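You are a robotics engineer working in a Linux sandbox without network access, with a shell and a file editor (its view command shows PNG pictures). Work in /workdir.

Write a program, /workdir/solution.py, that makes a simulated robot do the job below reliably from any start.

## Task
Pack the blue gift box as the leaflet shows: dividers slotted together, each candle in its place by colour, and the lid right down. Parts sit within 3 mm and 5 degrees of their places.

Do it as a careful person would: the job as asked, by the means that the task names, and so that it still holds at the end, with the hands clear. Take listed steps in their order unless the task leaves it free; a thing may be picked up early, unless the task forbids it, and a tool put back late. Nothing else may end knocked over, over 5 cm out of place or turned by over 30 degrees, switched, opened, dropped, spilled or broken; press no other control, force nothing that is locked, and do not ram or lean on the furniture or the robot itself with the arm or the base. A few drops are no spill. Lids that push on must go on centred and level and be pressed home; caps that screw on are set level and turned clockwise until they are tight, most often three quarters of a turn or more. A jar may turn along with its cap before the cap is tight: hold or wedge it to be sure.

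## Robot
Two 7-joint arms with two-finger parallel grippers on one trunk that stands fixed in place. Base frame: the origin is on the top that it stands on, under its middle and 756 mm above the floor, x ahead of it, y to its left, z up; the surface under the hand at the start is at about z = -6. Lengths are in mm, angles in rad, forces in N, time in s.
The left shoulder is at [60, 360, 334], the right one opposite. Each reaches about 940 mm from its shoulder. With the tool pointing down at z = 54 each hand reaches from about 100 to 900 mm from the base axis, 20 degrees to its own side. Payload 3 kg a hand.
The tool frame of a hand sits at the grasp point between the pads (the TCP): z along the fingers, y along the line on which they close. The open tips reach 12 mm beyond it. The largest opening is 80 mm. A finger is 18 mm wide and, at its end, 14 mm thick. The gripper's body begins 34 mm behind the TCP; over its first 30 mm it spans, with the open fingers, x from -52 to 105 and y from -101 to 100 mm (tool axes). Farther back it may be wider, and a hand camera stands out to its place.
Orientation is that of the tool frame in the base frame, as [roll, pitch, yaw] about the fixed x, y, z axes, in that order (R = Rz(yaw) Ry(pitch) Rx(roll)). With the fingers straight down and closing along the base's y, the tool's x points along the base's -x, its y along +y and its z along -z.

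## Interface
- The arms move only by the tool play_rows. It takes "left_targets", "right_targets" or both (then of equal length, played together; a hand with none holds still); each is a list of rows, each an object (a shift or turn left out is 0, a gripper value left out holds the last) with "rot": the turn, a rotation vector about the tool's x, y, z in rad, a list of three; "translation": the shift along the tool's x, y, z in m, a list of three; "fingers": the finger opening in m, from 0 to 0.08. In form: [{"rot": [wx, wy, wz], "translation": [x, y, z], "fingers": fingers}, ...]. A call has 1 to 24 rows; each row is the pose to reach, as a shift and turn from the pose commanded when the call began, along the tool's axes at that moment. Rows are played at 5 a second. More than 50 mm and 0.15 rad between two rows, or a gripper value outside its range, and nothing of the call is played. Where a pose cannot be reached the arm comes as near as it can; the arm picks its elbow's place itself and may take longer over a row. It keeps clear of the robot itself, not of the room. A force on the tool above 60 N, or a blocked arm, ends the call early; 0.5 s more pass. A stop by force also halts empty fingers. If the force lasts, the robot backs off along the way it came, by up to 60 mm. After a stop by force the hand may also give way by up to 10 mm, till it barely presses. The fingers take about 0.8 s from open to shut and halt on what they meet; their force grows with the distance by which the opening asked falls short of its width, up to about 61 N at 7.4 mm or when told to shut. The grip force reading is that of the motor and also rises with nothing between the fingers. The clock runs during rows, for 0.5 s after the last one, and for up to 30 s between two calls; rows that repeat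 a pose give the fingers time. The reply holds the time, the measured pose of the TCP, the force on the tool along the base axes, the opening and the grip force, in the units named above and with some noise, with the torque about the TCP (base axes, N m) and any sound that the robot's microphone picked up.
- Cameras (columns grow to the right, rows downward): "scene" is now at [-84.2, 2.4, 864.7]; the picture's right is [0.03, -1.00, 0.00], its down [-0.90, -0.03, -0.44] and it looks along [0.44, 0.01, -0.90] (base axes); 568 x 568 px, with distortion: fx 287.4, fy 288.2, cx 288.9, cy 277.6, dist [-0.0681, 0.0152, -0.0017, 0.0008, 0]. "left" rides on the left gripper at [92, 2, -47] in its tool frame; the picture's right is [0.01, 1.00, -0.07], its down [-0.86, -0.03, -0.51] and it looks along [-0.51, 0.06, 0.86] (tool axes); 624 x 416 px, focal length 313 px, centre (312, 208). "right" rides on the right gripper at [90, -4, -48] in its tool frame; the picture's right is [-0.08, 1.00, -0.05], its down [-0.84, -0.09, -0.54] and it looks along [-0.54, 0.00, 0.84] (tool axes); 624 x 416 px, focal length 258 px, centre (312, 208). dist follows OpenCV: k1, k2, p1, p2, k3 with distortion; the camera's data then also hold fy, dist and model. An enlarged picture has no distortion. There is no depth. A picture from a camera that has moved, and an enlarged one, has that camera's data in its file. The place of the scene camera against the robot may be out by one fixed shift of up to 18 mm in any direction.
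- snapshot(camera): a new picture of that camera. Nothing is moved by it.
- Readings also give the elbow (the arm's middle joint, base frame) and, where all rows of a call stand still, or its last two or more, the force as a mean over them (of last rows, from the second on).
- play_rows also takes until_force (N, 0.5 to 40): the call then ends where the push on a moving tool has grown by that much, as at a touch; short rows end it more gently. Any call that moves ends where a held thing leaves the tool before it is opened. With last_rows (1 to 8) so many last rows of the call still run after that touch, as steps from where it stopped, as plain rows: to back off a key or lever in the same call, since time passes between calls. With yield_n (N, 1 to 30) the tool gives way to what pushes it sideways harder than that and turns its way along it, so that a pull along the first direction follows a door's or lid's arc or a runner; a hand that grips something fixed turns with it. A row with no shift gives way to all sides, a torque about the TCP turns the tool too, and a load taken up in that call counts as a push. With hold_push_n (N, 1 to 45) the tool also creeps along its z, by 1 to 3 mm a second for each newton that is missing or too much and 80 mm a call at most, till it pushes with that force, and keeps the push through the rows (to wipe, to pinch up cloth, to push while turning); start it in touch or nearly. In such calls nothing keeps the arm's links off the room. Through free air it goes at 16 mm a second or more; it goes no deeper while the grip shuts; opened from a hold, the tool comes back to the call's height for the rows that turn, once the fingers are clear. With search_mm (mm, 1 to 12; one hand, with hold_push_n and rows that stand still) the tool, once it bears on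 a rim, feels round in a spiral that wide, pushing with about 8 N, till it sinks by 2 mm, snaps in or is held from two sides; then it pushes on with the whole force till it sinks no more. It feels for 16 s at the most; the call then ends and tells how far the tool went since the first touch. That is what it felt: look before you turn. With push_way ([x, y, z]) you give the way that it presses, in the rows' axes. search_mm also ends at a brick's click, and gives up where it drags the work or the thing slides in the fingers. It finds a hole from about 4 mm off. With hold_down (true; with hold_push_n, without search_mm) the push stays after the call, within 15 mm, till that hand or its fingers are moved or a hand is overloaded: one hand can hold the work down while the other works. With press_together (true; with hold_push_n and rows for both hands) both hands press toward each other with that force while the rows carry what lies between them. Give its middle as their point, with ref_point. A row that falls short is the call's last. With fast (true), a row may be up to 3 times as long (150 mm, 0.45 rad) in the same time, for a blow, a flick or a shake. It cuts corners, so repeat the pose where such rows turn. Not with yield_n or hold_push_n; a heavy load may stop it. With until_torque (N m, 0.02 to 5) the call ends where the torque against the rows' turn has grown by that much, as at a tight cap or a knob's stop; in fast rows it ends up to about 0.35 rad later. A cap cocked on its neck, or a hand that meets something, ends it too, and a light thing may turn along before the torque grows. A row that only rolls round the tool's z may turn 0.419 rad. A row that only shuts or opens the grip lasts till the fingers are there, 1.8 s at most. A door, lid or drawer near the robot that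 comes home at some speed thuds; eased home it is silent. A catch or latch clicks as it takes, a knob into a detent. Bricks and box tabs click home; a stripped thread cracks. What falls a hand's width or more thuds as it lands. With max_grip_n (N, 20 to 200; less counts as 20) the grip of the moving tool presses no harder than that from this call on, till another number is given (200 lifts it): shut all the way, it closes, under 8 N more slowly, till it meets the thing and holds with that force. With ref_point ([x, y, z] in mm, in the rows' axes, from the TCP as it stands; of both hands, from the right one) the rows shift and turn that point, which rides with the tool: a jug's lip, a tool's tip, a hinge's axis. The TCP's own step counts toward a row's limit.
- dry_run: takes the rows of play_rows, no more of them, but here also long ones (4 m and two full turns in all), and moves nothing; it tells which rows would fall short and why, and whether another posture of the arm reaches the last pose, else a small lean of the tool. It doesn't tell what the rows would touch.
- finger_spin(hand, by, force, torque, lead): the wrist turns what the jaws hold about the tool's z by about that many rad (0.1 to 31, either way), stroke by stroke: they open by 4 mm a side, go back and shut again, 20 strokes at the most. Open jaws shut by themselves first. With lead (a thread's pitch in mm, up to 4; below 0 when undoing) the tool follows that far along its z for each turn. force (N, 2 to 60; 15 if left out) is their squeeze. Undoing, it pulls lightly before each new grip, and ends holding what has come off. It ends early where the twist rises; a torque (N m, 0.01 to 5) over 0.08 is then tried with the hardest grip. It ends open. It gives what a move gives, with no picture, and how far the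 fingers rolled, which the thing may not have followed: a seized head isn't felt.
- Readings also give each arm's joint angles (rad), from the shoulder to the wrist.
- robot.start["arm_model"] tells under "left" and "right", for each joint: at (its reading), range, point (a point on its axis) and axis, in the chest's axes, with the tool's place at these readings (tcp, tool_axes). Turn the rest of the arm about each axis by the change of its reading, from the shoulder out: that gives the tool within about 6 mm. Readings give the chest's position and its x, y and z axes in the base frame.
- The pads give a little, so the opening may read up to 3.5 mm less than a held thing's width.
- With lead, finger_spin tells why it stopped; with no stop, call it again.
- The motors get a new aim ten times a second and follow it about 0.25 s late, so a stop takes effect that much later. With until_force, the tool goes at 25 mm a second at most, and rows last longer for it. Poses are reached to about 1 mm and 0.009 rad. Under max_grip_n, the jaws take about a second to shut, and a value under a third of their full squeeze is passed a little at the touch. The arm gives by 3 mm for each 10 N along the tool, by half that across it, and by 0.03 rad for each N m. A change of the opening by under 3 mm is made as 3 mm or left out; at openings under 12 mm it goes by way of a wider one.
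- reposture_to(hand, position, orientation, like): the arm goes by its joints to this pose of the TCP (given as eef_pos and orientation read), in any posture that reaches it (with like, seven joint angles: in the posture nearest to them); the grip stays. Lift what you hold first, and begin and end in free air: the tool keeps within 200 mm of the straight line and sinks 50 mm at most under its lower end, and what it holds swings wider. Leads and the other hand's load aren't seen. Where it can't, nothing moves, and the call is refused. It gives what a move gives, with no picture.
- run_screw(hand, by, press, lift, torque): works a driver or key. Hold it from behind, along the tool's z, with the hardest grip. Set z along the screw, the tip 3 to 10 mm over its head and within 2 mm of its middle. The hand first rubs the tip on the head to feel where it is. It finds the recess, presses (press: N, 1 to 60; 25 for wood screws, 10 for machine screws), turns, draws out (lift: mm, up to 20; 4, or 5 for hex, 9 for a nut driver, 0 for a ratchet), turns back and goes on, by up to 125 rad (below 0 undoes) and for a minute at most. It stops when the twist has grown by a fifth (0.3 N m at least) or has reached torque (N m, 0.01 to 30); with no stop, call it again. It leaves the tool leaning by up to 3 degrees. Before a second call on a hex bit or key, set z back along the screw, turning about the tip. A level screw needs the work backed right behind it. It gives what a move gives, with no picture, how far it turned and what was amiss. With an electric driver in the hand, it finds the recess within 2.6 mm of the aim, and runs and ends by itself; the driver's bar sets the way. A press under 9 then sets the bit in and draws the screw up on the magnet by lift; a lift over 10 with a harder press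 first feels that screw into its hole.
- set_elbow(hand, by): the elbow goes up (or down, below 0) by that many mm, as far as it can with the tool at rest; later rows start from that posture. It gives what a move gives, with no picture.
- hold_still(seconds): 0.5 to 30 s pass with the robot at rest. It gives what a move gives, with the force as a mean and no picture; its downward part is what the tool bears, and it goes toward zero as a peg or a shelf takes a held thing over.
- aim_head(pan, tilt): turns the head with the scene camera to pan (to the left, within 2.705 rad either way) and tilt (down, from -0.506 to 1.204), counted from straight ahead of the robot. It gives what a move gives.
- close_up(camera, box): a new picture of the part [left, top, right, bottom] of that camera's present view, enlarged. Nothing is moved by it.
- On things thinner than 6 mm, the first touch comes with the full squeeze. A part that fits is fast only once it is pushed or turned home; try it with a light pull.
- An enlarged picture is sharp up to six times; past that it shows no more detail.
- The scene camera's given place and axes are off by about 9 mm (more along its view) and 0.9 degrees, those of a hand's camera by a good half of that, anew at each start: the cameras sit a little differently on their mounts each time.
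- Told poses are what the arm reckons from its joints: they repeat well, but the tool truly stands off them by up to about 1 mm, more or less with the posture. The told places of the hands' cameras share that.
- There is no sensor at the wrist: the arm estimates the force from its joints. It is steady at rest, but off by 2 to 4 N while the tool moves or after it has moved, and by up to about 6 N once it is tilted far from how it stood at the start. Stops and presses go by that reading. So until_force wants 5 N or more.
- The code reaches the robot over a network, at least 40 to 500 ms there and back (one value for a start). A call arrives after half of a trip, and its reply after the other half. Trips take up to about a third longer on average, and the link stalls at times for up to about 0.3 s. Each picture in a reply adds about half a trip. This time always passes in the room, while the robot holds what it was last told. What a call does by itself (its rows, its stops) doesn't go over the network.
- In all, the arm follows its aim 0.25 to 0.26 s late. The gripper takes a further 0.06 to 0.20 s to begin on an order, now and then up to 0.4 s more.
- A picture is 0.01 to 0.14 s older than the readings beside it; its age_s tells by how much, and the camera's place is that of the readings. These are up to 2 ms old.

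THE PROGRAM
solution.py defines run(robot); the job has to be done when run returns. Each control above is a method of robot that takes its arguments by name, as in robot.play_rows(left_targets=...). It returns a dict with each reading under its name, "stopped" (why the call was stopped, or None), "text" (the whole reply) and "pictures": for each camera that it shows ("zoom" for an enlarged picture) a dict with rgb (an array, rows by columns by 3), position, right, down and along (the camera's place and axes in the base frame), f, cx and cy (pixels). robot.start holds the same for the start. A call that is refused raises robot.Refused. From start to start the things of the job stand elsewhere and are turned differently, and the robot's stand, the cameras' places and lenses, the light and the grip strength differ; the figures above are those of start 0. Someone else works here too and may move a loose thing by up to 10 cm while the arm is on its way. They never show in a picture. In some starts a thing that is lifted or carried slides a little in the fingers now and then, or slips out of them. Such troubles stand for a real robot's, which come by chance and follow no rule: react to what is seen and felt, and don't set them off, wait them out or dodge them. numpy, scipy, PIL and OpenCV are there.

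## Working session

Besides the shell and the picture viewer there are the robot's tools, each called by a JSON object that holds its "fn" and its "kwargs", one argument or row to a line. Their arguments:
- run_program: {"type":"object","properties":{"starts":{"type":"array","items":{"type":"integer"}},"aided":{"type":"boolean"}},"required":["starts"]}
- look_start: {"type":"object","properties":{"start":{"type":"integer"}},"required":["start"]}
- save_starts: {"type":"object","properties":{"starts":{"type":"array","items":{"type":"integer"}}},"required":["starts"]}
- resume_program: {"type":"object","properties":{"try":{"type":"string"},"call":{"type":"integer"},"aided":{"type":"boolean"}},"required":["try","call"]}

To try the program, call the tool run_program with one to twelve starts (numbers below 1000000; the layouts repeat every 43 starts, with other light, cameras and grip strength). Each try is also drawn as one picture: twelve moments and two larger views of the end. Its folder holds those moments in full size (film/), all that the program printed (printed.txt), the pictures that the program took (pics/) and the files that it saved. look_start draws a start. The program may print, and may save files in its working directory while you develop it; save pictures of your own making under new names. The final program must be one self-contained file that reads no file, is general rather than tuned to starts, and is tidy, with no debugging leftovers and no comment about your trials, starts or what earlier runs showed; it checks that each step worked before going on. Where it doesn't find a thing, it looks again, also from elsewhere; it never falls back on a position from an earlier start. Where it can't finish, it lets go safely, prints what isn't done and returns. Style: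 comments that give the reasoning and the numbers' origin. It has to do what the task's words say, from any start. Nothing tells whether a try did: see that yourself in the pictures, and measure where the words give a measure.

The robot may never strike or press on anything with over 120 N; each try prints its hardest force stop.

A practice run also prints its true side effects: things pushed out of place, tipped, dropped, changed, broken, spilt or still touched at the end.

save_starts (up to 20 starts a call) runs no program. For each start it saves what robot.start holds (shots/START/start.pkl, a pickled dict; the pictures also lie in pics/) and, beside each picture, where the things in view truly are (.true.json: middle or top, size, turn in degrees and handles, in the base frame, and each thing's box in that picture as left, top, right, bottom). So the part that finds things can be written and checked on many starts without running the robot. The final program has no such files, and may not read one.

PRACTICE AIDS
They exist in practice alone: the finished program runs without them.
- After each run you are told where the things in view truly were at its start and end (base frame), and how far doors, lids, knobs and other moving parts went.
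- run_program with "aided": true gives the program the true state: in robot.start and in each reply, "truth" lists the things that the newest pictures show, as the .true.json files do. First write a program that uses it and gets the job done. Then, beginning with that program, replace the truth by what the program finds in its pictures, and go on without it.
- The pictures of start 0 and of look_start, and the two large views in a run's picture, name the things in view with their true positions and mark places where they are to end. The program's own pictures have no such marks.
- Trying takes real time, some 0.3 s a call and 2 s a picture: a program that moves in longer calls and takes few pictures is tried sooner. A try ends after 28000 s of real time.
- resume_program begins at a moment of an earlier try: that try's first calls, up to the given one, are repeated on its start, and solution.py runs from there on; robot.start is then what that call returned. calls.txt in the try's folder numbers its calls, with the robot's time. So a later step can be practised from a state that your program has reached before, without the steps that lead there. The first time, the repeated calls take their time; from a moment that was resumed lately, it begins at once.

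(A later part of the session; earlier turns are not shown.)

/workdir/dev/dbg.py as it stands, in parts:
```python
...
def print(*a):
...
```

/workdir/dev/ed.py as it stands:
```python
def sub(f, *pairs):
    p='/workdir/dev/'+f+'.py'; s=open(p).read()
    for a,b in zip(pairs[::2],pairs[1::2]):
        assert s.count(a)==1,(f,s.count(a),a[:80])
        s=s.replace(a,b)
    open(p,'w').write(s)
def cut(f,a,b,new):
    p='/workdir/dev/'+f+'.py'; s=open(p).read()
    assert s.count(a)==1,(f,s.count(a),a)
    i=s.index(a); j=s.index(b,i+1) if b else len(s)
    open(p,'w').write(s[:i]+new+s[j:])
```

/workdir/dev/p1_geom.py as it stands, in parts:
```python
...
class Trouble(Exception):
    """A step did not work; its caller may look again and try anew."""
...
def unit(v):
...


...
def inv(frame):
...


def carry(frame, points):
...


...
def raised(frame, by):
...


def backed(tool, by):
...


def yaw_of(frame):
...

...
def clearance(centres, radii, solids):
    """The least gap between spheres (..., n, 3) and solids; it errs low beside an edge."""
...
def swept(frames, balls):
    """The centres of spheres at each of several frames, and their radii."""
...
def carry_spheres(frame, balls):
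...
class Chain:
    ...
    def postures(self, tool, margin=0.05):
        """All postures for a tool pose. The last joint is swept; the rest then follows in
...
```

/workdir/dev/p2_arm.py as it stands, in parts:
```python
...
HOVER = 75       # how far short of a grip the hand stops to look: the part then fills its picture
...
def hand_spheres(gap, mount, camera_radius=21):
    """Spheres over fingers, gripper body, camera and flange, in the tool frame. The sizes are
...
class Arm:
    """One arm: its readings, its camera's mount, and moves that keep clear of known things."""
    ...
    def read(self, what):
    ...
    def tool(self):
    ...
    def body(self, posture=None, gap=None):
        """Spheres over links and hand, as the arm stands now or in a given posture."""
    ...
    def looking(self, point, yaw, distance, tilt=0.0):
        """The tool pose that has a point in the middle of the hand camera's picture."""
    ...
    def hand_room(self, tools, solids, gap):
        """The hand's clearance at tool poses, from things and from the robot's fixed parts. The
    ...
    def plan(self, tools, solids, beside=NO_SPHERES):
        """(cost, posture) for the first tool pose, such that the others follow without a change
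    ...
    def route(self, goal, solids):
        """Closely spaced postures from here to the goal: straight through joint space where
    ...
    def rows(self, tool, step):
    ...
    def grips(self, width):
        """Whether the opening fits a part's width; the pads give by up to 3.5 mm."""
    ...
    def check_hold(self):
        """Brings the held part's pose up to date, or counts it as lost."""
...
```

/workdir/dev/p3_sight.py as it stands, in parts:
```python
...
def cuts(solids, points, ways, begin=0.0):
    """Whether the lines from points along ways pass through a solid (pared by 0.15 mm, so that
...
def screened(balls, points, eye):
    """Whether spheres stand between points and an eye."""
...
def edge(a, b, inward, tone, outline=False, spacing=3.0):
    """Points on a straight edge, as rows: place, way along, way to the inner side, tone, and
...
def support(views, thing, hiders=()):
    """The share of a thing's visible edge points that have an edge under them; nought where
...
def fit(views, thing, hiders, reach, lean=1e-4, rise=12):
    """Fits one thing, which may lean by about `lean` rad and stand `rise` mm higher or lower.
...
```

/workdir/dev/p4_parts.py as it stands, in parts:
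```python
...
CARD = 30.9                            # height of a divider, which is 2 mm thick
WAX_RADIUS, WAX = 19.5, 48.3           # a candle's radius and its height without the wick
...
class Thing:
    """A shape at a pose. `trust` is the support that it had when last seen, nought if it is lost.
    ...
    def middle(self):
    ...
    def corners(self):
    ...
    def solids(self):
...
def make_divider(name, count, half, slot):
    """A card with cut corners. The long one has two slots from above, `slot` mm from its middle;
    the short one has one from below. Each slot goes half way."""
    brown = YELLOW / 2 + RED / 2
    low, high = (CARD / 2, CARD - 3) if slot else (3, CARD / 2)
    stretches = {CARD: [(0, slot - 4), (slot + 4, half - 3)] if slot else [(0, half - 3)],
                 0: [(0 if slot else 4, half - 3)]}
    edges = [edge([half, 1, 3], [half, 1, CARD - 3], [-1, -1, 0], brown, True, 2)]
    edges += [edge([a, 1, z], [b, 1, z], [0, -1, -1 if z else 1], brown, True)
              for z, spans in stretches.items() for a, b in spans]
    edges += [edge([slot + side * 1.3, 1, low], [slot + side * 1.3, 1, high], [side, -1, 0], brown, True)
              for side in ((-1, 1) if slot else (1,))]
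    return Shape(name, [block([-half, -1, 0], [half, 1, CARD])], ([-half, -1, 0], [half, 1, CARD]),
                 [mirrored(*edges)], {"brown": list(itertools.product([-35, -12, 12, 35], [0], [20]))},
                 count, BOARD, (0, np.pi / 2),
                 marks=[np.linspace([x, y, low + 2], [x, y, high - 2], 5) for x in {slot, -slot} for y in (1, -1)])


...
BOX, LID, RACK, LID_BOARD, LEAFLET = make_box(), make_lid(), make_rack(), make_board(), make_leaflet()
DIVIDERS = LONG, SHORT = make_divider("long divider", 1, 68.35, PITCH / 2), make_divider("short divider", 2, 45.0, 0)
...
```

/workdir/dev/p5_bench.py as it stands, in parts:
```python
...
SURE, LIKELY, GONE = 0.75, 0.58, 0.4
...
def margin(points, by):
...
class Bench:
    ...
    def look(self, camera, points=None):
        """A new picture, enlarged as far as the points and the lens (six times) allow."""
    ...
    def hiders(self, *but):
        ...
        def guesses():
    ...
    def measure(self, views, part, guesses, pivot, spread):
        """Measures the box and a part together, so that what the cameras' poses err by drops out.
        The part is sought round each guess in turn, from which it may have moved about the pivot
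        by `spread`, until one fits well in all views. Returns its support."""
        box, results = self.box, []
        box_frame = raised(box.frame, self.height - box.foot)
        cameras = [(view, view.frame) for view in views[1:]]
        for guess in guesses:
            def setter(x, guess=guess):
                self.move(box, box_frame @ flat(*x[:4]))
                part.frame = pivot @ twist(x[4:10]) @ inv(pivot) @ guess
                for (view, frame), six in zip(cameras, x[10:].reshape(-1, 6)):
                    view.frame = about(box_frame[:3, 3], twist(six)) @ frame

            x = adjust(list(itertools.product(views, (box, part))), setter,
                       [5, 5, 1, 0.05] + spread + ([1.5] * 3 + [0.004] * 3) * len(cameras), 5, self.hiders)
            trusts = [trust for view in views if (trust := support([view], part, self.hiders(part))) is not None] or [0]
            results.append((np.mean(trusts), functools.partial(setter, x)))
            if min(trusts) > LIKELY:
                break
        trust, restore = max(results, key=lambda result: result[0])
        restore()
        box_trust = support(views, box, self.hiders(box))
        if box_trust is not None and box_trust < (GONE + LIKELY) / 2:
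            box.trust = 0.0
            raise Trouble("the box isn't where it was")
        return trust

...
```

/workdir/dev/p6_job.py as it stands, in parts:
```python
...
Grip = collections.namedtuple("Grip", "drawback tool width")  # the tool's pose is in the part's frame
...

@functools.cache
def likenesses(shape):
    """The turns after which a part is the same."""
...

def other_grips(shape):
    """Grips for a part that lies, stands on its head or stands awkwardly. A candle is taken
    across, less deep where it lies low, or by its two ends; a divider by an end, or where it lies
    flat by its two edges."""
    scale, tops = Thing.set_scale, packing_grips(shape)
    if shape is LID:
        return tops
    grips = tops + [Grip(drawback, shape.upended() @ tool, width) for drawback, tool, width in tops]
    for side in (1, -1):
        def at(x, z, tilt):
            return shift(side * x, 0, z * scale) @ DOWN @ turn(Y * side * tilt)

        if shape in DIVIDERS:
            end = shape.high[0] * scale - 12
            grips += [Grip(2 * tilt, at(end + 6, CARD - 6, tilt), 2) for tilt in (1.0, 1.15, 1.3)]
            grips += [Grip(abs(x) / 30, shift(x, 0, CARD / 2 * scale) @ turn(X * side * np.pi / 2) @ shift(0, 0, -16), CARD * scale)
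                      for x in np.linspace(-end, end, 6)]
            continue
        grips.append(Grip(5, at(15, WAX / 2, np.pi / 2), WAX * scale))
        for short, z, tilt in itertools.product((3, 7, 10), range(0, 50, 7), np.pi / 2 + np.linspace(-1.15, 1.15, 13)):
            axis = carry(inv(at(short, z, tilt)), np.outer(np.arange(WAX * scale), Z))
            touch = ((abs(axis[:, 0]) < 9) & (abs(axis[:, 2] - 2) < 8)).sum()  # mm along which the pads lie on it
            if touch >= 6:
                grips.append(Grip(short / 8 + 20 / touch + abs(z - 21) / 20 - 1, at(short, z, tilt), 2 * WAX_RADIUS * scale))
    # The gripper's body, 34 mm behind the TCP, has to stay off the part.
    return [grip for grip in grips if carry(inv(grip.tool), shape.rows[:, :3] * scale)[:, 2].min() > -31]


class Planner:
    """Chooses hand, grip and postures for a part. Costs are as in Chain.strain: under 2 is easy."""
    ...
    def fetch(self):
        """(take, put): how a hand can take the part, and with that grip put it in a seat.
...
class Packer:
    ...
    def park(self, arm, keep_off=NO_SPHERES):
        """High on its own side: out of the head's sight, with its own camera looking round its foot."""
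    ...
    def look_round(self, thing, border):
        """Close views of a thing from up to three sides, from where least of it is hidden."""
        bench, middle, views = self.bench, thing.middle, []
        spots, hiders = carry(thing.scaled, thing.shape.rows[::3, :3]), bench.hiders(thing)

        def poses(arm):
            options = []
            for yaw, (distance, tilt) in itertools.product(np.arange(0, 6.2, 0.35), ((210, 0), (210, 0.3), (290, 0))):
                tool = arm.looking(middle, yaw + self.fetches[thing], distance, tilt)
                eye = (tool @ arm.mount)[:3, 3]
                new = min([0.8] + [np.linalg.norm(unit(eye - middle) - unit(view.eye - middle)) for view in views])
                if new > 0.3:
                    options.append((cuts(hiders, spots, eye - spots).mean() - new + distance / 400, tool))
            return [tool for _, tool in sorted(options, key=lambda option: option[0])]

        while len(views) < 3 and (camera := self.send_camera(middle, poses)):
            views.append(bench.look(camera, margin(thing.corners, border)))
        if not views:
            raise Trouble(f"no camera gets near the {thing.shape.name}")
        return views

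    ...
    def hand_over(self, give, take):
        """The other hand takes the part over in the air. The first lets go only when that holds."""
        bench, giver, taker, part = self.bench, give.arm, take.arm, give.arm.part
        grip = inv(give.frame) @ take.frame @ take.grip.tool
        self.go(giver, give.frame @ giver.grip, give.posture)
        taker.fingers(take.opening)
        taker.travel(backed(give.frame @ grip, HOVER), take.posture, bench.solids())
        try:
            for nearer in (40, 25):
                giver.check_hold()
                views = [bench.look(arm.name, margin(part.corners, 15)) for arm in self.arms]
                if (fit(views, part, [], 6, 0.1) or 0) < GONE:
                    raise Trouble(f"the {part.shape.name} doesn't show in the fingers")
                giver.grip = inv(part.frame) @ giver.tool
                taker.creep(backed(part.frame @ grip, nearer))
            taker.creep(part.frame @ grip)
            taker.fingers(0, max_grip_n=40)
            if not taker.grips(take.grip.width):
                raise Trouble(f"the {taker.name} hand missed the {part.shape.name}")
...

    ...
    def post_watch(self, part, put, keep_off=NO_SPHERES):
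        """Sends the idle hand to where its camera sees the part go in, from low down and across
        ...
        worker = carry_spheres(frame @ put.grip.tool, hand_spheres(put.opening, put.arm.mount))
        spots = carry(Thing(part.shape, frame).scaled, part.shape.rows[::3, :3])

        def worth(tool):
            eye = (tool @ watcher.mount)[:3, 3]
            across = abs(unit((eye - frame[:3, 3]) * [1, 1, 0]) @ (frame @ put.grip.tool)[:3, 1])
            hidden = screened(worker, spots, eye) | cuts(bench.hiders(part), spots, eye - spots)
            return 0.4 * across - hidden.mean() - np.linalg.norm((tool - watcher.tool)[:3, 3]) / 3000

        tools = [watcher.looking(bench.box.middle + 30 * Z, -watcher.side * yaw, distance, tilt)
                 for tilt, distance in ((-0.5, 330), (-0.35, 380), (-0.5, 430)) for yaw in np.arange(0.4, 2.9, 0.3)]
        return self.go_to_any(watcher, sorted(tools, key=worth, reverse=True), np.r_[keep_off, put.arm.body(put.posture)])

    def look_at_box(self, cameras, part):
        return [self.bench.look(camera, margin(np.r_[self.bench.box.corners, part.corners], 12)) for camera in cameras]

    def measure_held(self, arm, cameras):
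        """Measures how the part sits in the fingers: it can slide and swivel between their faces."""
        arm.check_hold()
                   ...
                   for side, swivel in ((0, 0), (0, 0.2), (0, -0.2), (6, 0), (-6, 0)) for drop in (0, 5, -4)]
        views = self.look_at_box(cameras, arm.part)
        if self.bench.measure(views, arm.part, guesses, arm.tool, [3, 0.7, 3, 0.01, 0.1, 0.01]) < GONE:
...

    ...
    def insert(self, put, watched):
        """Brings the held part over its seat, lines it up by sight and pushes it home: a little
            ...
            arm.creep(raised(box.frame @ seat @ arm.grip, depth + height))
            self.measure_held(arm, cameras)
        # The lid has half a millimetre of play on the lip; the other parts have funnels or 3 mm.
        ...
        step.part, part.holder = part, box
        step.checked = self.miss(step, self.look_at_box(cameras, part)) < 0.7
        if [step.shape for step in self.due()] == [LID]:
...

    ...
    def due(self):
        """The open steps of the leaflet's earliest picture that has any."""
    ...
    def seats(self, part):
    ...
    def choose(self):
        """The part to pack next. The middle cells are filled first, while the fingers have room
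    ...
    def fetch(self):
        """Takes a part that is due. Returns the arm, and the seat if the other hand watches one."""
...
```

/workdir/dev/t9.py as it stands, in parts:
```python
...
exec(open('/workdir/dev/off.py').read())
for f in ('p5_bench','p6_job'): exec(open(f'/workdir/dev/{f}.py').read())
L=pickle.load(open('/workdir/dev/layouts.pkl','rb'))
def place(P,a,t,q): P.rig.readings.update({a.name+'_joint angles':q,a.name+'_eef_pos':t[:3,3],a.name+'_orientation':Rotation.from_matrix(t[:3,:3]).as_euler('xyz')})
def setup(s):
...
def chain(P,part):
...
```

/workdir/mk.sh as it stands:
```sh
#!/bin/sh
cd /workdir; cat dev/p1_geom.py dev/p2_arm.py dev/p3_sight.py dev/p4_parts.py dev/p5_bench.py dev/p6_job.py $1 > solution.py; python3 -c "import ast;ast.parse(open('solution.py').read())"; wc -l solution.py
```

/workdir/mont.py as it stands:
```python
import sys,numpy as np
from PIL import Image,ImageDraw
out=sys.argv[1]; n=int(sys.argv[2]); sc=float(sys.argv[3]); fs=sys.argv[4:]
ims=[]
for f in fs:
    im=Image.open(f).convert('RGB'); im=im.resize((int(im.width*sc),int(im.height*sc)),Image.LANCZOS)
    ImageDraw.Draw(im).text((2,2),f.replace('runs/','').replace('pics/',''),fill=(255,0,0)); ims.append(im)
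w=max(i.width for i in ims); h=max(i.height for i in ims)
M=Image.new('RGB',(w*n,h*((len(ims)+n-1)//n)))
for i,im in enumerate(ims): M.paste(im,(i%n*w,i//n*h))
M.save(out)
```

```bash
cd /workdir && export OMP_NUM_THREADS=1 OPENBLAS_NUM_THREADS=1; cat > /tmp/d.py <<'EOF'
import sys; sys.argv=sys.argv[:1]
exec(open('/workdir/dev/t9.py').read())
P=setup(14); b=P.bench
part=[t for t in b.things if not t.upright and t.trust][0]
for t in b.things:
    if isinstance(t.shape,Candle) and t is not part: t.trust=0
pl=Planner(b,part,[])
for a in P.arms:
  for g in other_grips(part.shape):
    fr=part.frame@likenesses(part.shape)@g.tool; fr=fr[fr[:,2,2]<-.2]
    if not len(fr): continue
    H=hand_spheres(g.width+10,a.mount)
    r1=clearance(*swept(fr,H),pl.others); r2=a.hand_room(fr,[],g.width+10)
    for f,x,y in zip(fr,r1,r2):
        if x>0 and y>-8:
            c=carry(f,H[:,:3])[:,None]; i=clearance(c,H[:,3:],pl.others).argmin(); j=clearance(c,H[:,3:],[P.arms[1].guard]).argmin()
            print(a.name,g.tool[:3,3].round(),f[:3,2],'x',f[:3,0],'%.1f %.1f'%(x,y),'%.1f'%a.plan([backed(f,HOVER),f],pl.all)[0],'%.1f'%a.plan([f],pl.all)[0],len(a.chain.postures(f)),H[i],H[j])
EOF
python3 /tmp/d.py | head -40
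```

```text
left [ 3.  0. 48.] [-0.37  0.01 -0.93] x [ 0.93 -0.02 -0.37] 7.1 -3.5 3.9 3.9 56 [  6.   -27.24   9.     3.3 ] [-41.   7. -48.  13.]
left [ 7.  0. 48.] [-0.38 -0.23 -0.9 ] x [ 0.93 -0.11 -0.36] 2.1 -2.6 1.8 1.8 75 [  6.   -35.24   9.     3.3 ] [-41.   7. -48.  13.]
left [ 7.  0. 48.] [-0.37  0.01 -0.93] x [ 0.93 -0.02 -0.37] 11.1 -3.5 3.9 3.9 56 [  6.   -27.24   9.     3.3 ] [-41.   7. -48.  13.]
left [ 7.  0. 48.] [-0.37  0.25 -0.9 ] x [ 0.93  0.08 -0.36] 2.1 -3.8 inf inf 30 [ 6.   35.24  9.    3.3 ] [-41.   7. -48.  13.]
left [-7.  0. 41.] [-0.7  -0.17 -0.7 ] x [-0.72  0.19  0.67] 2.1 -5.8 1.3 1.2 58 [-6.   35.24  9.    3.3 ] [ 87.38   1.57 -57.68  21.  ]
left [-7.  0. 48.] [-0.7  -0.17 -0.7 ] x [-0.72  0.19  0.67] 2.1 0.5 1.3 1.2 58 [-6.   35.24  9.    3.3 ] [ 87.38   1.57 -57.68  21.  ]
left [-10.   0.  41.] [-0.7  -0.17 -0.7 ] x [-0.72  0.19  0.67] 5.0 -5.5 1.3 1.2 58 [-6.   35.24  9.    3.3 ] [ 87.38   1.57 -57.68  21.  ]
right [ 3.  0. 48.] [-0.37  0.01 -0.93] x [ 0.93 -0.02 -0.37] 7.1 -3.5 inf 5.5 95 [  6.   -27.24   9.     3.3 ] [-41.   7. -48.  13.]
right [ 7.  0. 48.] [-0.38 -0.23 -0.9 ] x [ 0.93 -0.11 -0.36] 2.1 -2.6 inf 6.4 63 [  6.   -35.24   9.     3.3 ] [-41.   7. -48.  13.]
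right [ 7.  0. 48.] [-0.37  0.01 -0.93] x [ 0.93 -0.02 -0.37] 11.1 -3.5 inf 5.6 94 [  6.   -27.24   9.     3.3 ] [-41.   7. -48.  13.]
right [ 7.  0. 48.] [-0.37  0.25 -0.9 ] x [ 0.93  0.08 -0.36] 2.1 -3.8 inf 5.5 75 [ 6.   35.24  9.    3.3 ] [-41.   7. -48.  13.]
right [-7.  0. 48.] [-0.7  -0.17 -0.7 ] x [-0.72  0.19  0.67] 2.1 -4.9 2.5 2.3 121 [-6.   35.24  9.    3.3 ] [ 92.62  -4.47 -57.68  21.  ]
```

```bash
cd /workdir && cat > /tmp/e3.py <<'EOF'
import sys; sys.path.insert(0,'/workdir/dev')
from ed import *
sub('p6_job','def other_grips(','@functools.cache\ndef other_grips(',
'''        for short, z, tilt in itertools.product((3, 7, 10), range(0, 50, 7), np.pi / 2 + np.linspace(-1.15, 1.15, 13)):
            axis = carry(inv(at(short, z, tilt)), np.outer(np.arange(WAX * scale), Z))
''','''        for short, z, notch in itertools.product((3, 7, 10), range(0, 50, 7), range(-18, 19)):
            tool = at(short, z, np.pi / 2 + notch / 16)
            axis = carry(inv(tool), np.outer(np.arange(WAX * scale), Z))
''','''            if touch >= 6:
                grips.append(Grip(short / 8 + 20 / touch + abs(z - 21) / 20 - 1, at(short, z, tilt), 2 * WAX_RADIUS * scale))
''','''            if touch >= 6:
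                # Every third notch of tilt will mostly do; those between are for tight corners.
                drawback = short / 8 + 20 / touch + abs(z - 21) / 20 - 1 + 4 * bool(notch % 3)
                grips.append(Grip(drawback, tool, 2 * WAX_RADIUS * scale))
''')
EOF
python3 /tmp/e3.py; export OMP_NUM_THREADS=1 OPENBLAS_NUM_THREADS=1; python3 dev/t9.py 14 > /tmp/a.txt 2>&1 & python3 dev/t9.py 6 > /tmp/b.txt 2>&1; wait; cat /tmp/a.txt /tmp/b.txt | grep -v " put "; ./mk.sh dev/dbg.py
```

```text
14 29s 
    yell(170,-346)L l d8.1 c3.7(32°) w38 4s z48 REST l d0.0 c1.0(61°) w38 up1.0 1s
    yell(170,-346)L l d7.4 c3.2(48°) w38 4s z0 EXCH l d0.0 c2.6(91°) w38 / r d0.0 c2.0(45°) w38 at [360.  14. 146.] 2s
6 43s 
    purp(286,195)L r d0.4 c1.3(21°) w38 13s z20 EXCH r d0.0 c1.7(60°) w38 / l d0.8 c1.5(60°) w38 at [415. -25. 252.] 2s
    purp(286,195)L l d0.3 c1.4(43°) w38 3s z20 EXCH l d0.0 c1.9(66°) w38 / r d0.0 c2.0(66°) w38 at [420.  29. 260.] 2s
    yell(138,-241)L r d1.0 c4.1(43°) w38 5s z34 REST r d0.0 c1.4(43°) w38 up0.0 0s
    yell(138,-241)L r d0.7 c4.1(43°) w38 2s z14 EXCH r d0.0 c2.1(66°) w38 / l d0.8 c1.7(66°) w38 at [414. -27. 262.] 3s
2232 solution.py
```

{"fn": "run_program", "kwargs": {
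  "starts": [8,22,14],
  "aided": true
}}

```text
start 8: the program ran to its end; ended at 830 s after 454 calls; force stops 0; side effects: none; picture: runs/023_start8/film.png
truly, at the start (base frame, mm): gift box middle [283.0, 141.0, 17.0], turned 3.0 degrees; short divider middle [291.0, 442.0, 28.0], turned 89.0 degrees; short divider middle [332.0, 441.0, 28.0], turned 89.0 degrees; cream votive middle [511.0, 464.0, 19.0], turned 87.0 degrees; purple votive middle [314.0, 542.0, 37.0], turned 156.0 degrees; yellow votive middle [169.0, -40.0, 38.0], turned -177.0 degrees; yellow votive middle [158.0, -104.0, 38.0], turned 2.0 degrees; purple votive middle [410.0, 545.0, 37.0], turned 79.0 degrees; cream votive middle [113.0, -225.0, 38.0], turned 130.0 degrees; gift box lid middle [315.0, -148.0, 41.0], turned -151.0 degrees; divider board middle [328.0, 441.0, 11.0], turned -91.0 degrees; yellow t-shirt middle [560.0, 174.0, 46.0], its own corners (two of the hem, then the upper outer ends) [[467.0, 224.0, 2.0], [496.0, 203.0, 1.0], [460.0, 143.0, 30.0], [463.0, 156.0, 4.0]], the middle of its top edge [617.0, 147.0, 79.0], 12% lying open; gift box leaflet middle [526.0, -232.0, 133.0], turned -96.0 degrees
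truly, at the end (base frame, mm): gift box middle [282.0, 143.0, 17.0], turned 3.0 degrees; short divider middle [305.0, 144.0, 18.0], turned -87.0 degrees; cream votive middle [239.0, 118.0, 30.0], turned -31.0 degrees; purple votive middle [281.0, 165.0, 30.0], turned 99.0 degrees; purple votive middle [284.0, 120.0, 30.0], turned 31.0 degrees; gift box lid middle [283.0, 143.0, 51.0], turned -177.0 degrees; divider board middle [329.0, 441.0, 11.0], turned -91.0 degrees; gift box leaflet middle [526.0, -232.0, 133.0], turned -96.0 degrees
#87 Setback: there is no room for that grip on the short divider.
#308 Setback: the cream candle isn't in the fingers.
#454 Done: the box is packed and shut.
#454 END calls 454 sim 830 s cpu 87 s

start 22: the program ran to its end; ended at 489 s after 324 calls; force stops 0; side effects: none; picture: runs/023_start22/film.png
truly, at the start (base frame, mm): gift box middle [275.0, 56.0, 15.0], turned -100.0 degrees; long divider middle [220.0, 347.0, 27.0], turned 91.0 degrees; short divider middle [264.0, 348.0, 27.0], turned 91.0 degrees; short divider middle [308.0, 348.0, 27.0], turned 91.0 degrees; purple votive middle [156.0, -261.0, 17.0], turned 93.0 degrees; cream votive middle [220.0, -168.0, 37.0], turned -126.0 degrees; yellow votive middle [401.0, 471.0, 37.0], turned 78.0 degrees; yellow votive middle [379.0, 437.0, 37.0], turned -35.0 degrees; cream votive middle [246.0, -266.0, 37.0], turned 147.0 degrees; purple votive middle [345.0, 337.0, 37.0], turned -17.0 degrees; gift box lid middle [404.0, -266.0, 40.0], turned 162.0 degrees; gift box leaflet middle [614.0, -281.0, 130.0], turned -86.0 degrees; yellow t-shirt middle [588.0, 120.0, 43.0], its own corners (two of the hem, then the upper outer ends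) [[488.0, 155.0, -1.0], [520.0, 139.0, -1.0], [494.0, 74.0, 28.0], [494.0, 87.0, 1.0]], the middle of its top edge [648.0, 102.0, 76.0], 12% lying open; lid board middle [350.0, -257.0, 3.0], turned -90.0 degrees
truly, at the end (base frame, mm): gift box middle [275.0, 56.0, 15.0], turned -100.0 degrees; long divider middle [275.0, 55.0, 16.0], turned 80.0 degrees; short divider middle [279.0, 78.0, 16.0], turned 170.0 degrees; short divider middle [271.0, 32.0, 16.0], turned -10.0 degrees; purple votive middle [156.0, -261.0, 17.0], turned 93.0 degrees; cream votive middle [252.0, 59.0, 29.0], turned -106.0 degrees; yellow votive middle [244.0, 14.0, 29.0], turned -37.0 degrees; yellow votive middle [307.0, 97.0, 29.0], turned -120.0 degrees; cream votive middle [298.0, 52.0, 29.0], turned 167.0 degrees; purple votive middle [290.0, 6.0, 29.0], turned -72.0 degrees; gift box lid middle [404.0, -266.0, 40.0], turned 162.0 degrees; divider board middle [303.0, 348.0, 9.0], turned -89.0 degrees; lid board middle [350.0, -257.0, 3.0], turned -90.0 degrees; gift box leaflet middle [614.0, -281.0, 130.0], turned -86.0 degrees
#322 Setback: no camera gets near the purple candle.
#322 Setback: no camera gets near the purple candle.
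#322 Setback: no camera gets near the purple candle.
#322 Setback: no camera gets near the purple candle.
#322 Setback: no camera gets near the purple candle.
#322 Setback: no camera gets near the purple candle.
#322 Setback: no camera gets near the purple candle.
#322 Setback: no camera gets near the purple candle.
#324 Not done: purple candle, lid.
#324 END calls 324 sim 489 s cpu 46 s

start 14: the program ran to its end; ended at 552 s after 349 calls; force stops 0; side effects: none; picture: runs/023_start14/film.png
truly, at the start (base frame, mm): gift box middle [342.0, -14.0, 12.0], turned 29.0 degrees; long divider middle [290.0, 258.0, 24.0], turned 90.0 degrees; short divider middle [333.0, 257.0, 24.0], turned 90.0 degrees; short divider middle [376.0, 257.0, 24.0], turned 90.0 degrees; cream votive middle [371.0, 148.0, 33.0], turned 4.0 degrees; yellow votive middle [415.0, 254.0, 33.0], turned 64.0 degrees; yellow votive middle [174.0, -346.0, 14.0], turned -91.0 degrees; purple votive middle [476.0, 282.0, 33.0], turned -37.0 degrees; cream votive middle [257.0, -274.0, 34.0], turned 172.0 degrees; gift box lid middle [420.0, -283.0, 37.0], turned -179.0 degrees; divider board middle [371.0, 257.0, 6.0], turned -90.0 degrees; lid board middle [381.0, -338.0, 1.0], turned -82.0 degrees; gift box leaflet middle [656.0, -395.0, 128.0], turned -86.0 degrees
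truly, at the end (base frame, mm): gift box middle [342.0, -11.0, 12.0], turned 30.0 degrees; long divider middle [342.0, -11.0, 13.0], turned 30.0 degrees; short divider middle [362.0, 0.0, 13.0], turned 120.0 degrees; short divider middle [322.0, -23.0, 13.0], turned 120.0 degrees; cream votive middle [371.0, 32.0, 26.0], turned -11.0 degrees; purple votive middle [331.0, 10.0, 26.0], turned 127.0 degrees; yellow votive middle [394.0, -8.0, 26.0], turned 49.0 degrees; yellow votive middle [174.0, -346.0, 14.0], turned -91.0 degrees; purple votive middle [354.0, -31.0, 26.0], turned -82.0 degrees; cream votive middle [314.0, -54.0, 26.0], turned 112.0 degrees; gift box lid middle [420.0, -283.0, 37.0], turned -179.0 degrees; lid board middle [381.0, -338.0, 1.0], turned -82.0 degrees; divider board middle [372.0, 257.0, 6.0], turned -90.0 degrees; gift box leaflet middle [656.0, -395.0, 128.0], turned -86.0 degrees
#102 Setback: the short divider caught on an edge.
#114 Setback: the short divider caught on an edge.
#340 Setback: no camera gets near the yellow candle.
#341 Setback: no camera gets near the yellow candle.
#342 Setback: no camera gets near the yellow candle.
#343 Setback: no camera gets near the yellow candle.
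#344 Setback: no camera gets near the yellow candle.
#345 Setback: no camera gets near the yellow candle.
#349 Not done: yellow candle, lid.
#349 END calls 349 sim 552 s cpu 56 s
```

```bash
cd /workdir && grep -v "measure_held\|sight\|^miss\| miss \|lower" runs/023_start8/log.txt | cut -c1-200 | tail -32; echo; grep -n "#[5-9][0-9] \|#1[0-3][0-9] " runs/023_start22/log.txt | head -12| cut -c1-200; echo; grep  "#\(9[0-9]\|1[0-4][0-9]\) " runs/023_start14/log.txt | cut -c1-220
```

```text
#143 t248 fetch  -> purple candle@[410. 543.  34.] left d0.8 c0.6(11 deg) w37 / left d0.8 c2.5(11 deg) w37
#171 t296 fetch  -> purple candle@[315. 542.  34.] left d1.6 c1.0(23 deg) w37 / left d1.6 c2.1(23 deg) w37
#199 t347 fetch  -> yellow candle@[170. -41.  34.] left d1.6 c0.4(23 deg) w37 / left d1.6 c1.6(23 deg) w37
#227 t396 fetch  -> yellow candle@[ 159. -104.   34.] right d1.6 c1.4(23 deg) w37 / right d1.6 c1.5(23 deg) w37
#255 t446 fetch  -> cream candle@[ 115. -222.   34.] right d1.0 c1.6(58 deg) w37 / NONE
#268 t481 exchange  -> cream candle@[ 113. -224.  118.] NONE
#269 t481 clearings cream candle@[ 113. -224.  118.] -> ([376.   20.    1.3],[136.   84.    1.3],[132.  184.    1.3],[256.   28.    1.3])
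#276 t498 set_down right -> None
#283 REFUSED reposture_to it found no way there; nothing moved {'position': [164.3, 94.73, 158.09], 'like': [2.13, -0.94, -1.23, 2.98, -1.13, 1.0, -1.29]}
#285 REFUSED reposture_to it found no way there; nothing moved {'position': [164.3, 94.73, 158.09], 'like': [2.13, -0.94, -1.23, 2.98, -1.13, 1.0, -1.29]}
#287 REFUSED reposture_to it found no way there; nothing moved {'position': [164.3, 94.73, 158.09], 'like': [2.13, -0.94, -1.23, 2.98, -1.13, 1.0, -1.29]}
#289 REFUSED reposture_to it found no way there; nothing moved {'position': [164.3, 94.73, 158.09], 'like': [2.13, -0.94, -1.23, 2.98, -1.13, 1.0, -1.29]}
#291 REFUSED reposture_to it found no way there; nothing moved {'position': [164.3, 94.73, 158.09], 'like': [2.13, -0.94, -1.23, 2.98, -1.13, 1.0, -1.29]}
#293 REFUSED reposture_to it found no way there; nothing moved {'position': [164.3, 94.73, 158.09], 'like': [2.13, -0.94, -1.23, 2.98, -1.13, 1.0, -1.29]}
#295 t525 locate  -> 3 views cream candle@[135.  85.  23.] 0.98 z-axis [0. 0. 1.] ERR[-0.4  0.1 -0.6] tilt 0
marks 0.29941098904518215 0.045
#295 t525 fetch  -> cream candle@[135.  85.  23.] right d0.8 c1.5(12 deg) w37 / right d0.8 c2.1(11 deg) w37
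#308 play_rows STOP stopped in row 13 (right hand): the held thing left the tool; the commanded pose is now the measured one []
Setback: the cream candle isn't in the fingers.
#314 t563 overview [134.   83.7 114.2] -> None
#314 t563 find cream candle@[134.  84. 114.] -> None
#325 t591 locate  -> 3 views cream candle@[145.  74.  22.] 0.90 z-axis [-0.02 -0.    1.  ] ERR[-0.1  0.7 -0.9] tilt 0
marks 0.30967061630808695 0.045
#325 t591 fetch  -> cream candle@[145.  74.  22.] right d0.8 c1.4(11 deg) w37 / right d0.8 c2.1(11 deg) w37
#364 t669 locate  -> 3 views cream candle@[507. 465.  20.] 0.86 z-axis [ 1.   -0.06  0.01] ERR[-0.6  0.6  0.8] tilt 90
marks 0.07234454525639183 0.0007928987794029738
#364 t669 fetch  -> cream candle@[507. 465.  20.] left d0.8 c1.0(10 deg) w37 / NONE
#375 t691 exchange  -> cream candle@[505. 465. 116.] left d0.0 c1.1(45 deg) w37 / right d0.8 c0.8(45 deg) w37
#391 t717 hand_over R(left 1.1 o53) R(right 0.8 o53) -> None
#423 t772 fetch  -> lid@[ 316. -149.   33.] right d0.0 c2.2(0 deg) w17 / right d0.0 c0.8(0 deg) w17
Done: the box is packed and shut.
END calls 454 sim 830 s cpu 87 s

8:#52 t84 sight left long divider@[219. 346.  27.] True -> 1.35 ERR[-0.1  0.3 -0.3] tilt 0
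9:#55 t88 sight left long divider@[220. 347.  27.] False -> 0.18 ERR[-0.2  0.3 -0.4] tilt 0
10:#60 t96 exchange  -> long divider@[219. 348. 108.] left d0.0 c1.0(40 deg) w2 / right d3.3 c0.9(40 deg) w2
11:#74 t118 hand_over R(left 1.0 o18) R(right 0.9 o18) -> None
12:#80 t133 measure_held  -> long divider box [275.2  55.5  -1.8   0.    0.   80.3] grip [-27.6   0.1  48.2   0.1  19.9   0. ] sup (0.85,0.83,0.63,0.58) gap 1.6 left ERR[-0.5 -5.7  0.4] tilt 3
13:#83 t135 measure_held  -> long divider box [275.5  55.7  -2.    0.    0.   80.3] grip [-21.4   0.4  46.6  -0.1  19.7   0. ] sup (0.84,0.84,0.98,0.93) gap 1.6 left ERR[ 0.7  0.3 -0.4] tilt 0
14:#87 t146 lower  -> -0.1 F[-0.4  0.   4.7]
16:#92 t152 miss  -> 0.35 ERR[1.3 0.5 0.4] tilt 0 sup (0.85,0.99)
17:#92 t152 fetch  -> short divider@[307. 348.  27.] left d3.5 c2.9(34 deg) w2 / left d3.5 c1.7(34 deg) w2
18:#98 t167 sight left short divider@[307. 348.  27.] True -> 0.69 ERR[ 0.2 -0.7 -0.3] tilt 0
19:#101 t170 sight left short divider@[307. 347.  27.] False -> 0.72 ERR[ 0.4  0.  -0.4] tilt 0
20:#110 t184 measure_held  -> short divider box [274.8  55.3  -2.    0.    0.   79.9] grip [-4.9  0.2 40.6 -0.2 34.1  0. ] sup (0.84,0.89,0.90,0.88) gap 1.6 right ERR[-0.2 -0.4  0. ] tilt 0

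#96 t147 measure_held  -> short divider box [342.2 -14.1  -3.8   0.    0.   29.8] grip [-19.1   0.4  32.9   0.   11.8   0. ] sup (0.96,0.89,1.00,0.76) gap 1.7 right ERR[ 0.4 -3.4  1. ] tilt 0
#99 t150 measure_held  -> short divider box [342.2 -14.3  -3.8   0.    0.   29.8] grip [-16.8   0.6  30.2  -0.   15.    0.1] sup (0.85,0.87,0.87,0.21) gap 1.7 right ERR[ 1.2 -5.1  3.5] tilt 0
#102 t158 lower  -> 30.5 F[ 1.7 -2.8  0.2]
#108 t165 measure_held  -> short divider box [342.7 -14.4  -4.6   0.    0.   29.6] grip [-19.5   0.4  34.   -0.1  12.   -0. ] sup (0.90,0.91,0.91,0.62) gap 1.7 right ERR[-0.4 -2.8 -0.2] tilt 4
#111 t168 measure_held  -> short divider box [342.4 -14.7  -4.4   0.    0.   29.6] grip [-18.5   0.3  31.7  -0.1  15.    0. ] sup (0.90,0.90,0.84,0.37) gap 1.7 right ERR[ 0.2 -3.6  1.5] tilt 1
#114 t179 lower  -> 11.8 F[ 2.5 -2.4  0.9]
#115 t182 exchange  -> short divider@[363.  -3. 107.] NONE
#116 t182 clearings short divider@[363.  -3. 107.] -> ([ 176.  -116.    -4.3],[184.   56.   -4.3],[148.  152.   -4.3],[ 272.  -152.    -4.3])
#121 t195 lower  -> 4.1 F[ 0.2  1.7 15.4]
#124 t201 set_down left -> None
#124 t201 fetch  -> short divider@[334. 257.  24.] left d1.9 c2.6(11 deg) w2 / left d1.9 c1.3(11 deg) w2
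#128 t210 sight left short divider@[334. 257.  24.] True -> 1.30 ERR[ 0.2 -0.7  0.3] tilt 0
#131 t213 sight left short divider@[333. 256.  24.] False -> 0.65 ERR[ 0.7 -0.3  0.2] tilt 0
#140 t227 measure_held  -> short divider box [341.4 -12.1  -4.    0.    0.   30.3] grip [ 15.    0.4  39.9  -0.2 -20.3   0. ] sup (0.84,0.90,0.89,0.65) gap 1.6 right ERR[-1.  -0.8 -0.2] tilt 9
#143 t232 measure_held  -> short divider box [341.4 -12.1  -4.    0.    0.   30.3] grip [ 14.3   0.4  39.1  -0.4 -21.8   0.1] sup (0.80,0.91,0.90,0.40) gap 1.6 right ERR[-0.3 -1.3  0.4] tilt 0
#147 t244 lower  -> 1.1 F[-0.4 -0.2  8. ]
```

```bash
cd /workdir && python3 mont.py m.png 2 1 runs/023_start14/o095.jpg runs/023_start14/o096.jpg runs/023_start14/o098.jpg runs/023_start14/o099.jpg
```

```text
(no output)
```

View /workdir/m.png

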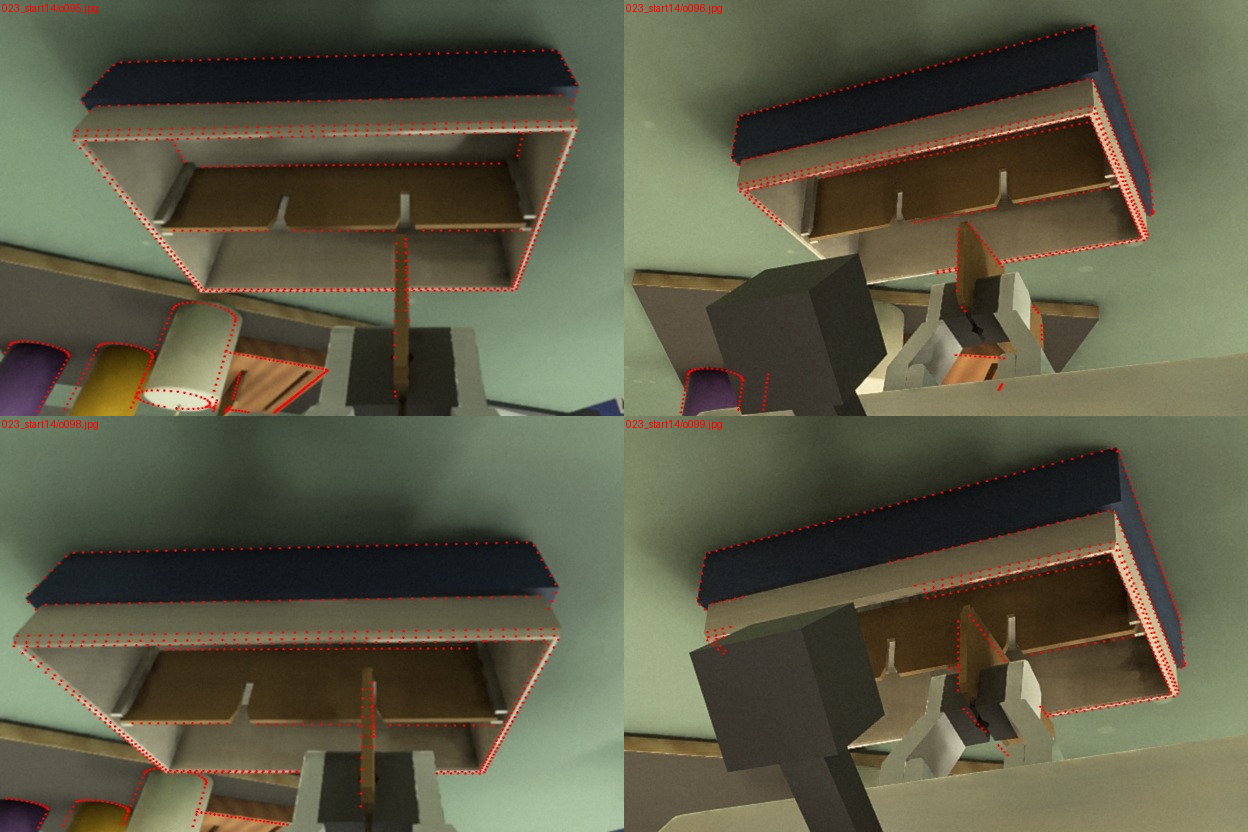

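```bash
cd /workdir && cat > /tmp/e3.py <<'EOF'
import sys; sys.path.insert(0,'/workdir/dev')
from ed import *
sub('p5_bench','''        The part is sought round each guess in turn, from which it may have moved about the pivot
        by `spread`, until one fits well in all views. Returns its support."""''',
'''        Most often the part is right at the first guess. If not, it is sought round each guess in
        turn, moved about the pivot by some `spread`, until it fits in all views. Returns its support."""''',
'''        for guess in guesses:
            def setter(x, guess=guess):''','''        for guess, share, enough in [(guesses[0], 0.25, SURE)] + [(guess, 1, (LIKELY + SURE) / 2) for guess in guesses]:
            def setter(x, guess=guess):''',
'''[5, 5, 1, 0.05] + spread + ([1.5] * 3''','''[5, 5, 1, 0.05, *np.multiply(spread, share)] + ([1.5] * 3''',
'''            results.append((np.mean(trusts), functools.partial(setter, x)))
            if min(trusts) > LIKELY:''','''            results.append((np.mean(trusts) - 0.05 * share, functools.partial(setter, x)))
            if min(trusts) > enough:''')
sub('p4_parts','''    edges += [edge([slot + side''','''    edges += [edge([x, 0, z], [x, 0.2, z], [-1, 0, np.sign(CARD / 2 - z)], brown, True, 0.1)  # corners, seen edge-on
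              for x, z in ((half, 3), (half - 3, 0), (half, CARD - 3), (half - 3, CARD))]
    edges += [edge([slot + side''')
sub('p6_job','''((210, 0), (210, 0.3), (290, 0))):''','''stands):''',
'''        spots, hiders = carry(thing.scaled, thing.shape.rows[::3, :3]), bench.hiders(thing)
''','''        spots, hiders = carry(thing.scaled, thing.shape.rows[::3, :3]), bench.hiders(thing)
        columns = np.vstack([arm.column for arm in self.arms])
        stands = (210, 0), (210, 0.3), (290, 0), (240, -0.35), (330, -0.45), (260, 0.9)  # distance and tilt
''',
'''                    options.append((cuts(hiders, spots, eye - spots).mean() - new + distance / 400, tool))''',
'''                    hidden = cuts(hiders, spots, eye - spots) | screened(columns, spots, eye)
                    options.append((hidden.mean() - new + distance / 400 + abs(tilt) / 3, tool))''',
'''        taker.travel(backed(give.frame @ grip, HOVER), take.posture, bench.solids())
        try:
            for nearer in (40, 25):
                giver.check_hold()
                views = [bench.look(arm.name, margin(part.corners, 15)) for arm in self.arms]
                if (fit(views, part, [], 6, 0.1) or 0) < GONE:
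                    raise Trouble(f"the {part.shape.name} doesn't show in the fingers")
                giver.grip = inv(part.frame) @ giver.tool
''','''        taker.travel(backed(give.frame @ grip, HOVER), take.posture, bench.solids())
        try:
            for nearer in (40, 25):
                self.measure_held(giver, (taker.name, giver.name), part)
''',
'''    def look_at_box(self, cameras, part):
        return [self.bench.look(camera, margin(np.r_[self.bench.box.corners, part.corners], 12)) for camera in cameras]

    def measure_held(self, arm, cameras):
''','''    def look_at(self, cameras, *things):
        return [self.bench.look(camera, margin(np.vstack([thing.corners for thing in things]), 12)) for camera in cameras]

    def measure_held(self, arm, cameras, *in_view):
''','views = self.look_at_box(cameras, arm.part)','views = self.look_at(cameras, *in_view)',
'self.measure_held(arm, cameras)','self.measure_held(arm, cameras, part, box)',
'self.look_at_box(cameras, part)','self.look_at(cameras, part, box)',
'''            across = abs(unit((eye - frame[:3, 3]) * [1, 1, 0]) @ (frame @ put.grip.tool)[:3, 1])
            hidden = screened(worker, spots, eye) | cuts(bench.hiders(part), spots, eye - spots)
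            return 0.4 * across - hidden.mean() - np.linalg.norm((tool - watcher.tool)[:3, 3]) / 3000
''','''            across = abs(unit(eye - frame[:3, 3]) @ (frame @ put.grip.tool)[:3, 1])
            hidden = screened(worker, spots, eye) | cuts(hiders, spots, eye - spots)
            return min(0.7, across) * (1 - hidden.mean()) - np.linalg.norm((tool - watcher.tool)[:3, 3]) / 5000
''','''        spots = carry(Thing(part.shape, frame).scaled, part.shape.rows[::3, :3])
''','''        spots, hiders = carry(Thing(part.shape, frame).scaled, part.shape.rows[::3, :3]), bench.hiders(part)
''',
'''        tools = [watcher.looking(bench.box.middle + 30 * Z, -watcher.side * yaw, distance, tilt)
                 for tilt, distance in ((-0.5, 330), (-0.35, 380), (-0.5, 430)) for yaw in np.arange(0.4, 2.9, 0.3)]
''','''        stands = (330, -0.5), (380, -0.35), (430, -0.5), (270, -0.4), (340, -0.15)  # distance and tilt
        tools = [watcher.looking(bench.box.middle + 30 * Z, -watcher.side * yaw, *stand)
                 for stand in stands for yaw in np.arange(-0.2, 3.4, 0.25)]
''')
EOF
python3 /tmp/e3.py; cat > dev/t14.py <<'EOF'
# offline: which watch poses / look_round poses are reachable on the true layouts
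import sys; args=sys.argv[1:]; sys.argv=sys.argv[:1]
exec(open('/workdir/dev/t9.py').read())
def travel(self,tool,posture,solids): self.route(posture,solids); place(P,self,tool,posture)
Arm.travel=travel; Arm.fingers=lambda *a,**k:None
for s in map(int,args):
    P=setup(s); b=P.bench; out=[]; T0=time.time()
    while P.due():
        part=P.choose(); put=None
        if part.trust and (part.shape in DIVIDERS or part.shape is LID or len(P.due())%3==1) and part.upright:
            take,put=Planner(b,part,P.seats(part)).fetch()
            if put:
                P.park(put.arm)
                ok=P.post_watch(part,put,take.arm.body(take.posture)); w=put.arm.other; eye=(w.tool@w.mount)[:3,3]; fr=raised(put.frame,20)
                spots=carry(Thing(part.shape,fr).scaled,part.shape.rows[::3,:3]); worker=carry_spheres(fr@put.grip.tool,hand_spheres(put.opening,put.arm.mount))
                out.append('%s:%s%.2f/%.1f'%(part.shape.name[:2],w.name[0],abs(unit(eye-fr[:3,3])@(fr@put.grip.tool)[:3,1]),screened(worker,spots,eye).mean()) if ok else part.shape.name[:2]+':NONE')
        fr=put.frame if put else P.seats(part)[0]
        step=min(P.due(),key=lambda step: np.linalg.norm((b.box.frame@step.seat-fr)[:3,3])); step.part=part; part.holder=b.box; part.frame=fr
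    print(s,'%.0fs'%(time.time()-T0),b.box.middle[:2].round(),'%.0f'%np.degrees(yaw_of(b.box.frame)),*out,flush=True)
EOF
export OMP_NUM_THREADS=1 OPENBLAS_NUM_THREADS=1; python3 dev/t14.py 0 1 2 3 4 5 6 7 8 9 10 11 > /tmp/a.txt 2>&1 & python3 dev/t14.py 12 13 14 15 16 17 18 19 20 21 22 23 > /tmp/b.txt 2>&1; wait; cat /tmp/a.txt /tmp/b.txt
```

```text
0 12s [330.  46.] -172 lo:l0.58/0.3 sh:r0.82/0.4 sh:l0.83/0.2 ye:r0.61/0.1 ye:r0.60/0.2 li:l0.82/0.1
1 7s [394.  32.] -58 lo:l0.83/0.2 sh:r0.86/0.2 sh:r0.89/0.2 pu:r0.65/0.1 pu:r0.67/0.2 li:l0.71/0.1
2 6s [381.   7.] 49 lo:l0.40/0.4 sh:r0.82/0.1 sh:r0.77/0.2 pu:r0.70/0.2 ye:r0.64/0.3 li:l0.87/0.1
3 8s [414.  16.] -94 lo:l0.67/0.4 sh:r0.89/0.2 sh:r0.91/0.1 pu:r0.56/0.1 ye:r0.49/0.0 li:l0.79/0.1
4 8s [319.  87.] -74 lo:r0.77/0.3 sh:r0.82/0.4 sh:r0.86/0.1 ye:r0.60/0.1 pu:r0.37/0.0 li:l0.78/0.1
5 3s [355. -92.] 136 lo:l0.88/0.1 sh:r0.83/0.3 sh:r0.86/0.2 pu:l0.87/0.3 li:l0.77/0.1
6 5s [301.  19.] -149 lo:r0.86/0.1 sh:r0.45/0.7 sh:r0.75/0.4 ye:r0.71/0.2 li:l0.63/0.1
7 7s [230. -54.] -122 lo:l0.70/0.2 sh:r0.56/0.5 sh:l0.78/0.4 ye:r0.70/0.2 pu:r0.47/0.0 li:l0.72/0.0
8 7s [283. 141.] 3 lo:r0.88/0.2 sh:r0.78/0.3 sh:r0.81/0.4 pu:r0.65/0.2 li:l0.85/0.1
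9 9s [411. 175.] 153 lo:r0.88/0.2 sh:r0.71/0.2 sh:r0.61/0.3 pu:r0.75/0.2 ye:r0.55/0.2 li:l0.80/0.1
10 9s [298.  51.] 179 lo:l0.69/0.6 sh:r0.81/0.2 sh:l0.86/0.2 ye:r0.75/0.2 li:l0.87/0.1
11 8s [430. -74.] -50 lo:l0.83/0.2 sh:r0.85/0.2 sh:l0.25/0.4 pu:r0.73/0.2 ye:l0.54/0.2 li:l0.70/0.1
12 6s [294.  83.] -154 lo:r0.83/0.1 sh:r0.83/0.2 sh:r0.78/0.2 ye:r0.66/0.1 li:l0.72/0.1
13 13s [343.  52.] 155 lo:l0.84/0.2 sh:r0.76/0.2 sh:r0.86/0.1 ye:r0.74/0.2 li:l0.82/0.1
14 4s [342. -14.] 29 lo:l0.55/0.3 sh:r0.84/0.2 sh:r0.71/0.7 pu:r0.61/0.1 li:l0.75/0.1
15 7s [384.  10.] 75 lo:r0.69/0.2 sh:r0.79/0.3 sh:r0.85/0.3 pu:r0.66/0.2 ye:r0.79/0.2 li:l0.83/0.1
16 5s [373.  95.] -6 lo:r0.85/0.2 sh:r0.75/0.2 sh:r0.87/0.1 ye:r0.81/0.2 pu:r0.54/0.2 li:l0.86/0.1
17 7s [402.  42.] -47 lo:l0.84/0.2 sh:r0.70/0.5 sh:r0.84/0.2 ye:r0.58/0.1 pu:r0.73/0.2 li:l0.70/0.1
18 7s [365.  62.] -122 lo:l0.57/0.3 sh:r0.83/0.2 sh:r0.73/0.2 pu:r0.58/0.1 pu:r0.67/0.1 li:l0.82/0.1
19 5s [326. -17.] -139 lo:l0.63/0.3 sh:r0.59/0.4 sh:r0.79/0.3 ye:r0.66/0.1 li:l0.65/0.1
20 9s [310. 103.] -98 lo:r0.85/0.1 sh:r0.82/0.1 sh:r0.86/0.1 pu:r0.59/0.1 ye:r0.58/0.1 li:l0.76/0.1
21 7s [351. -32.] 164 lo:l0.86/0.2 sh:r0.54/0.4 sh:l0.65/0.3 ye:r0.70/0.2 ye:r0.52/0.0 li:l0.88/0.1
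22 4s [275.  56.] -100 sh:r0.81/0.1 sh:r0.85/0.1 ye:r0.76/0.2 li:l0.74/0.1
23 6s [272. -21.] -171 lo:l0.68/0.2 sh:r0.83/0.3 sh:l0.89/0.1 ye:r0.82/0.2 li:l0.82/0.1
```

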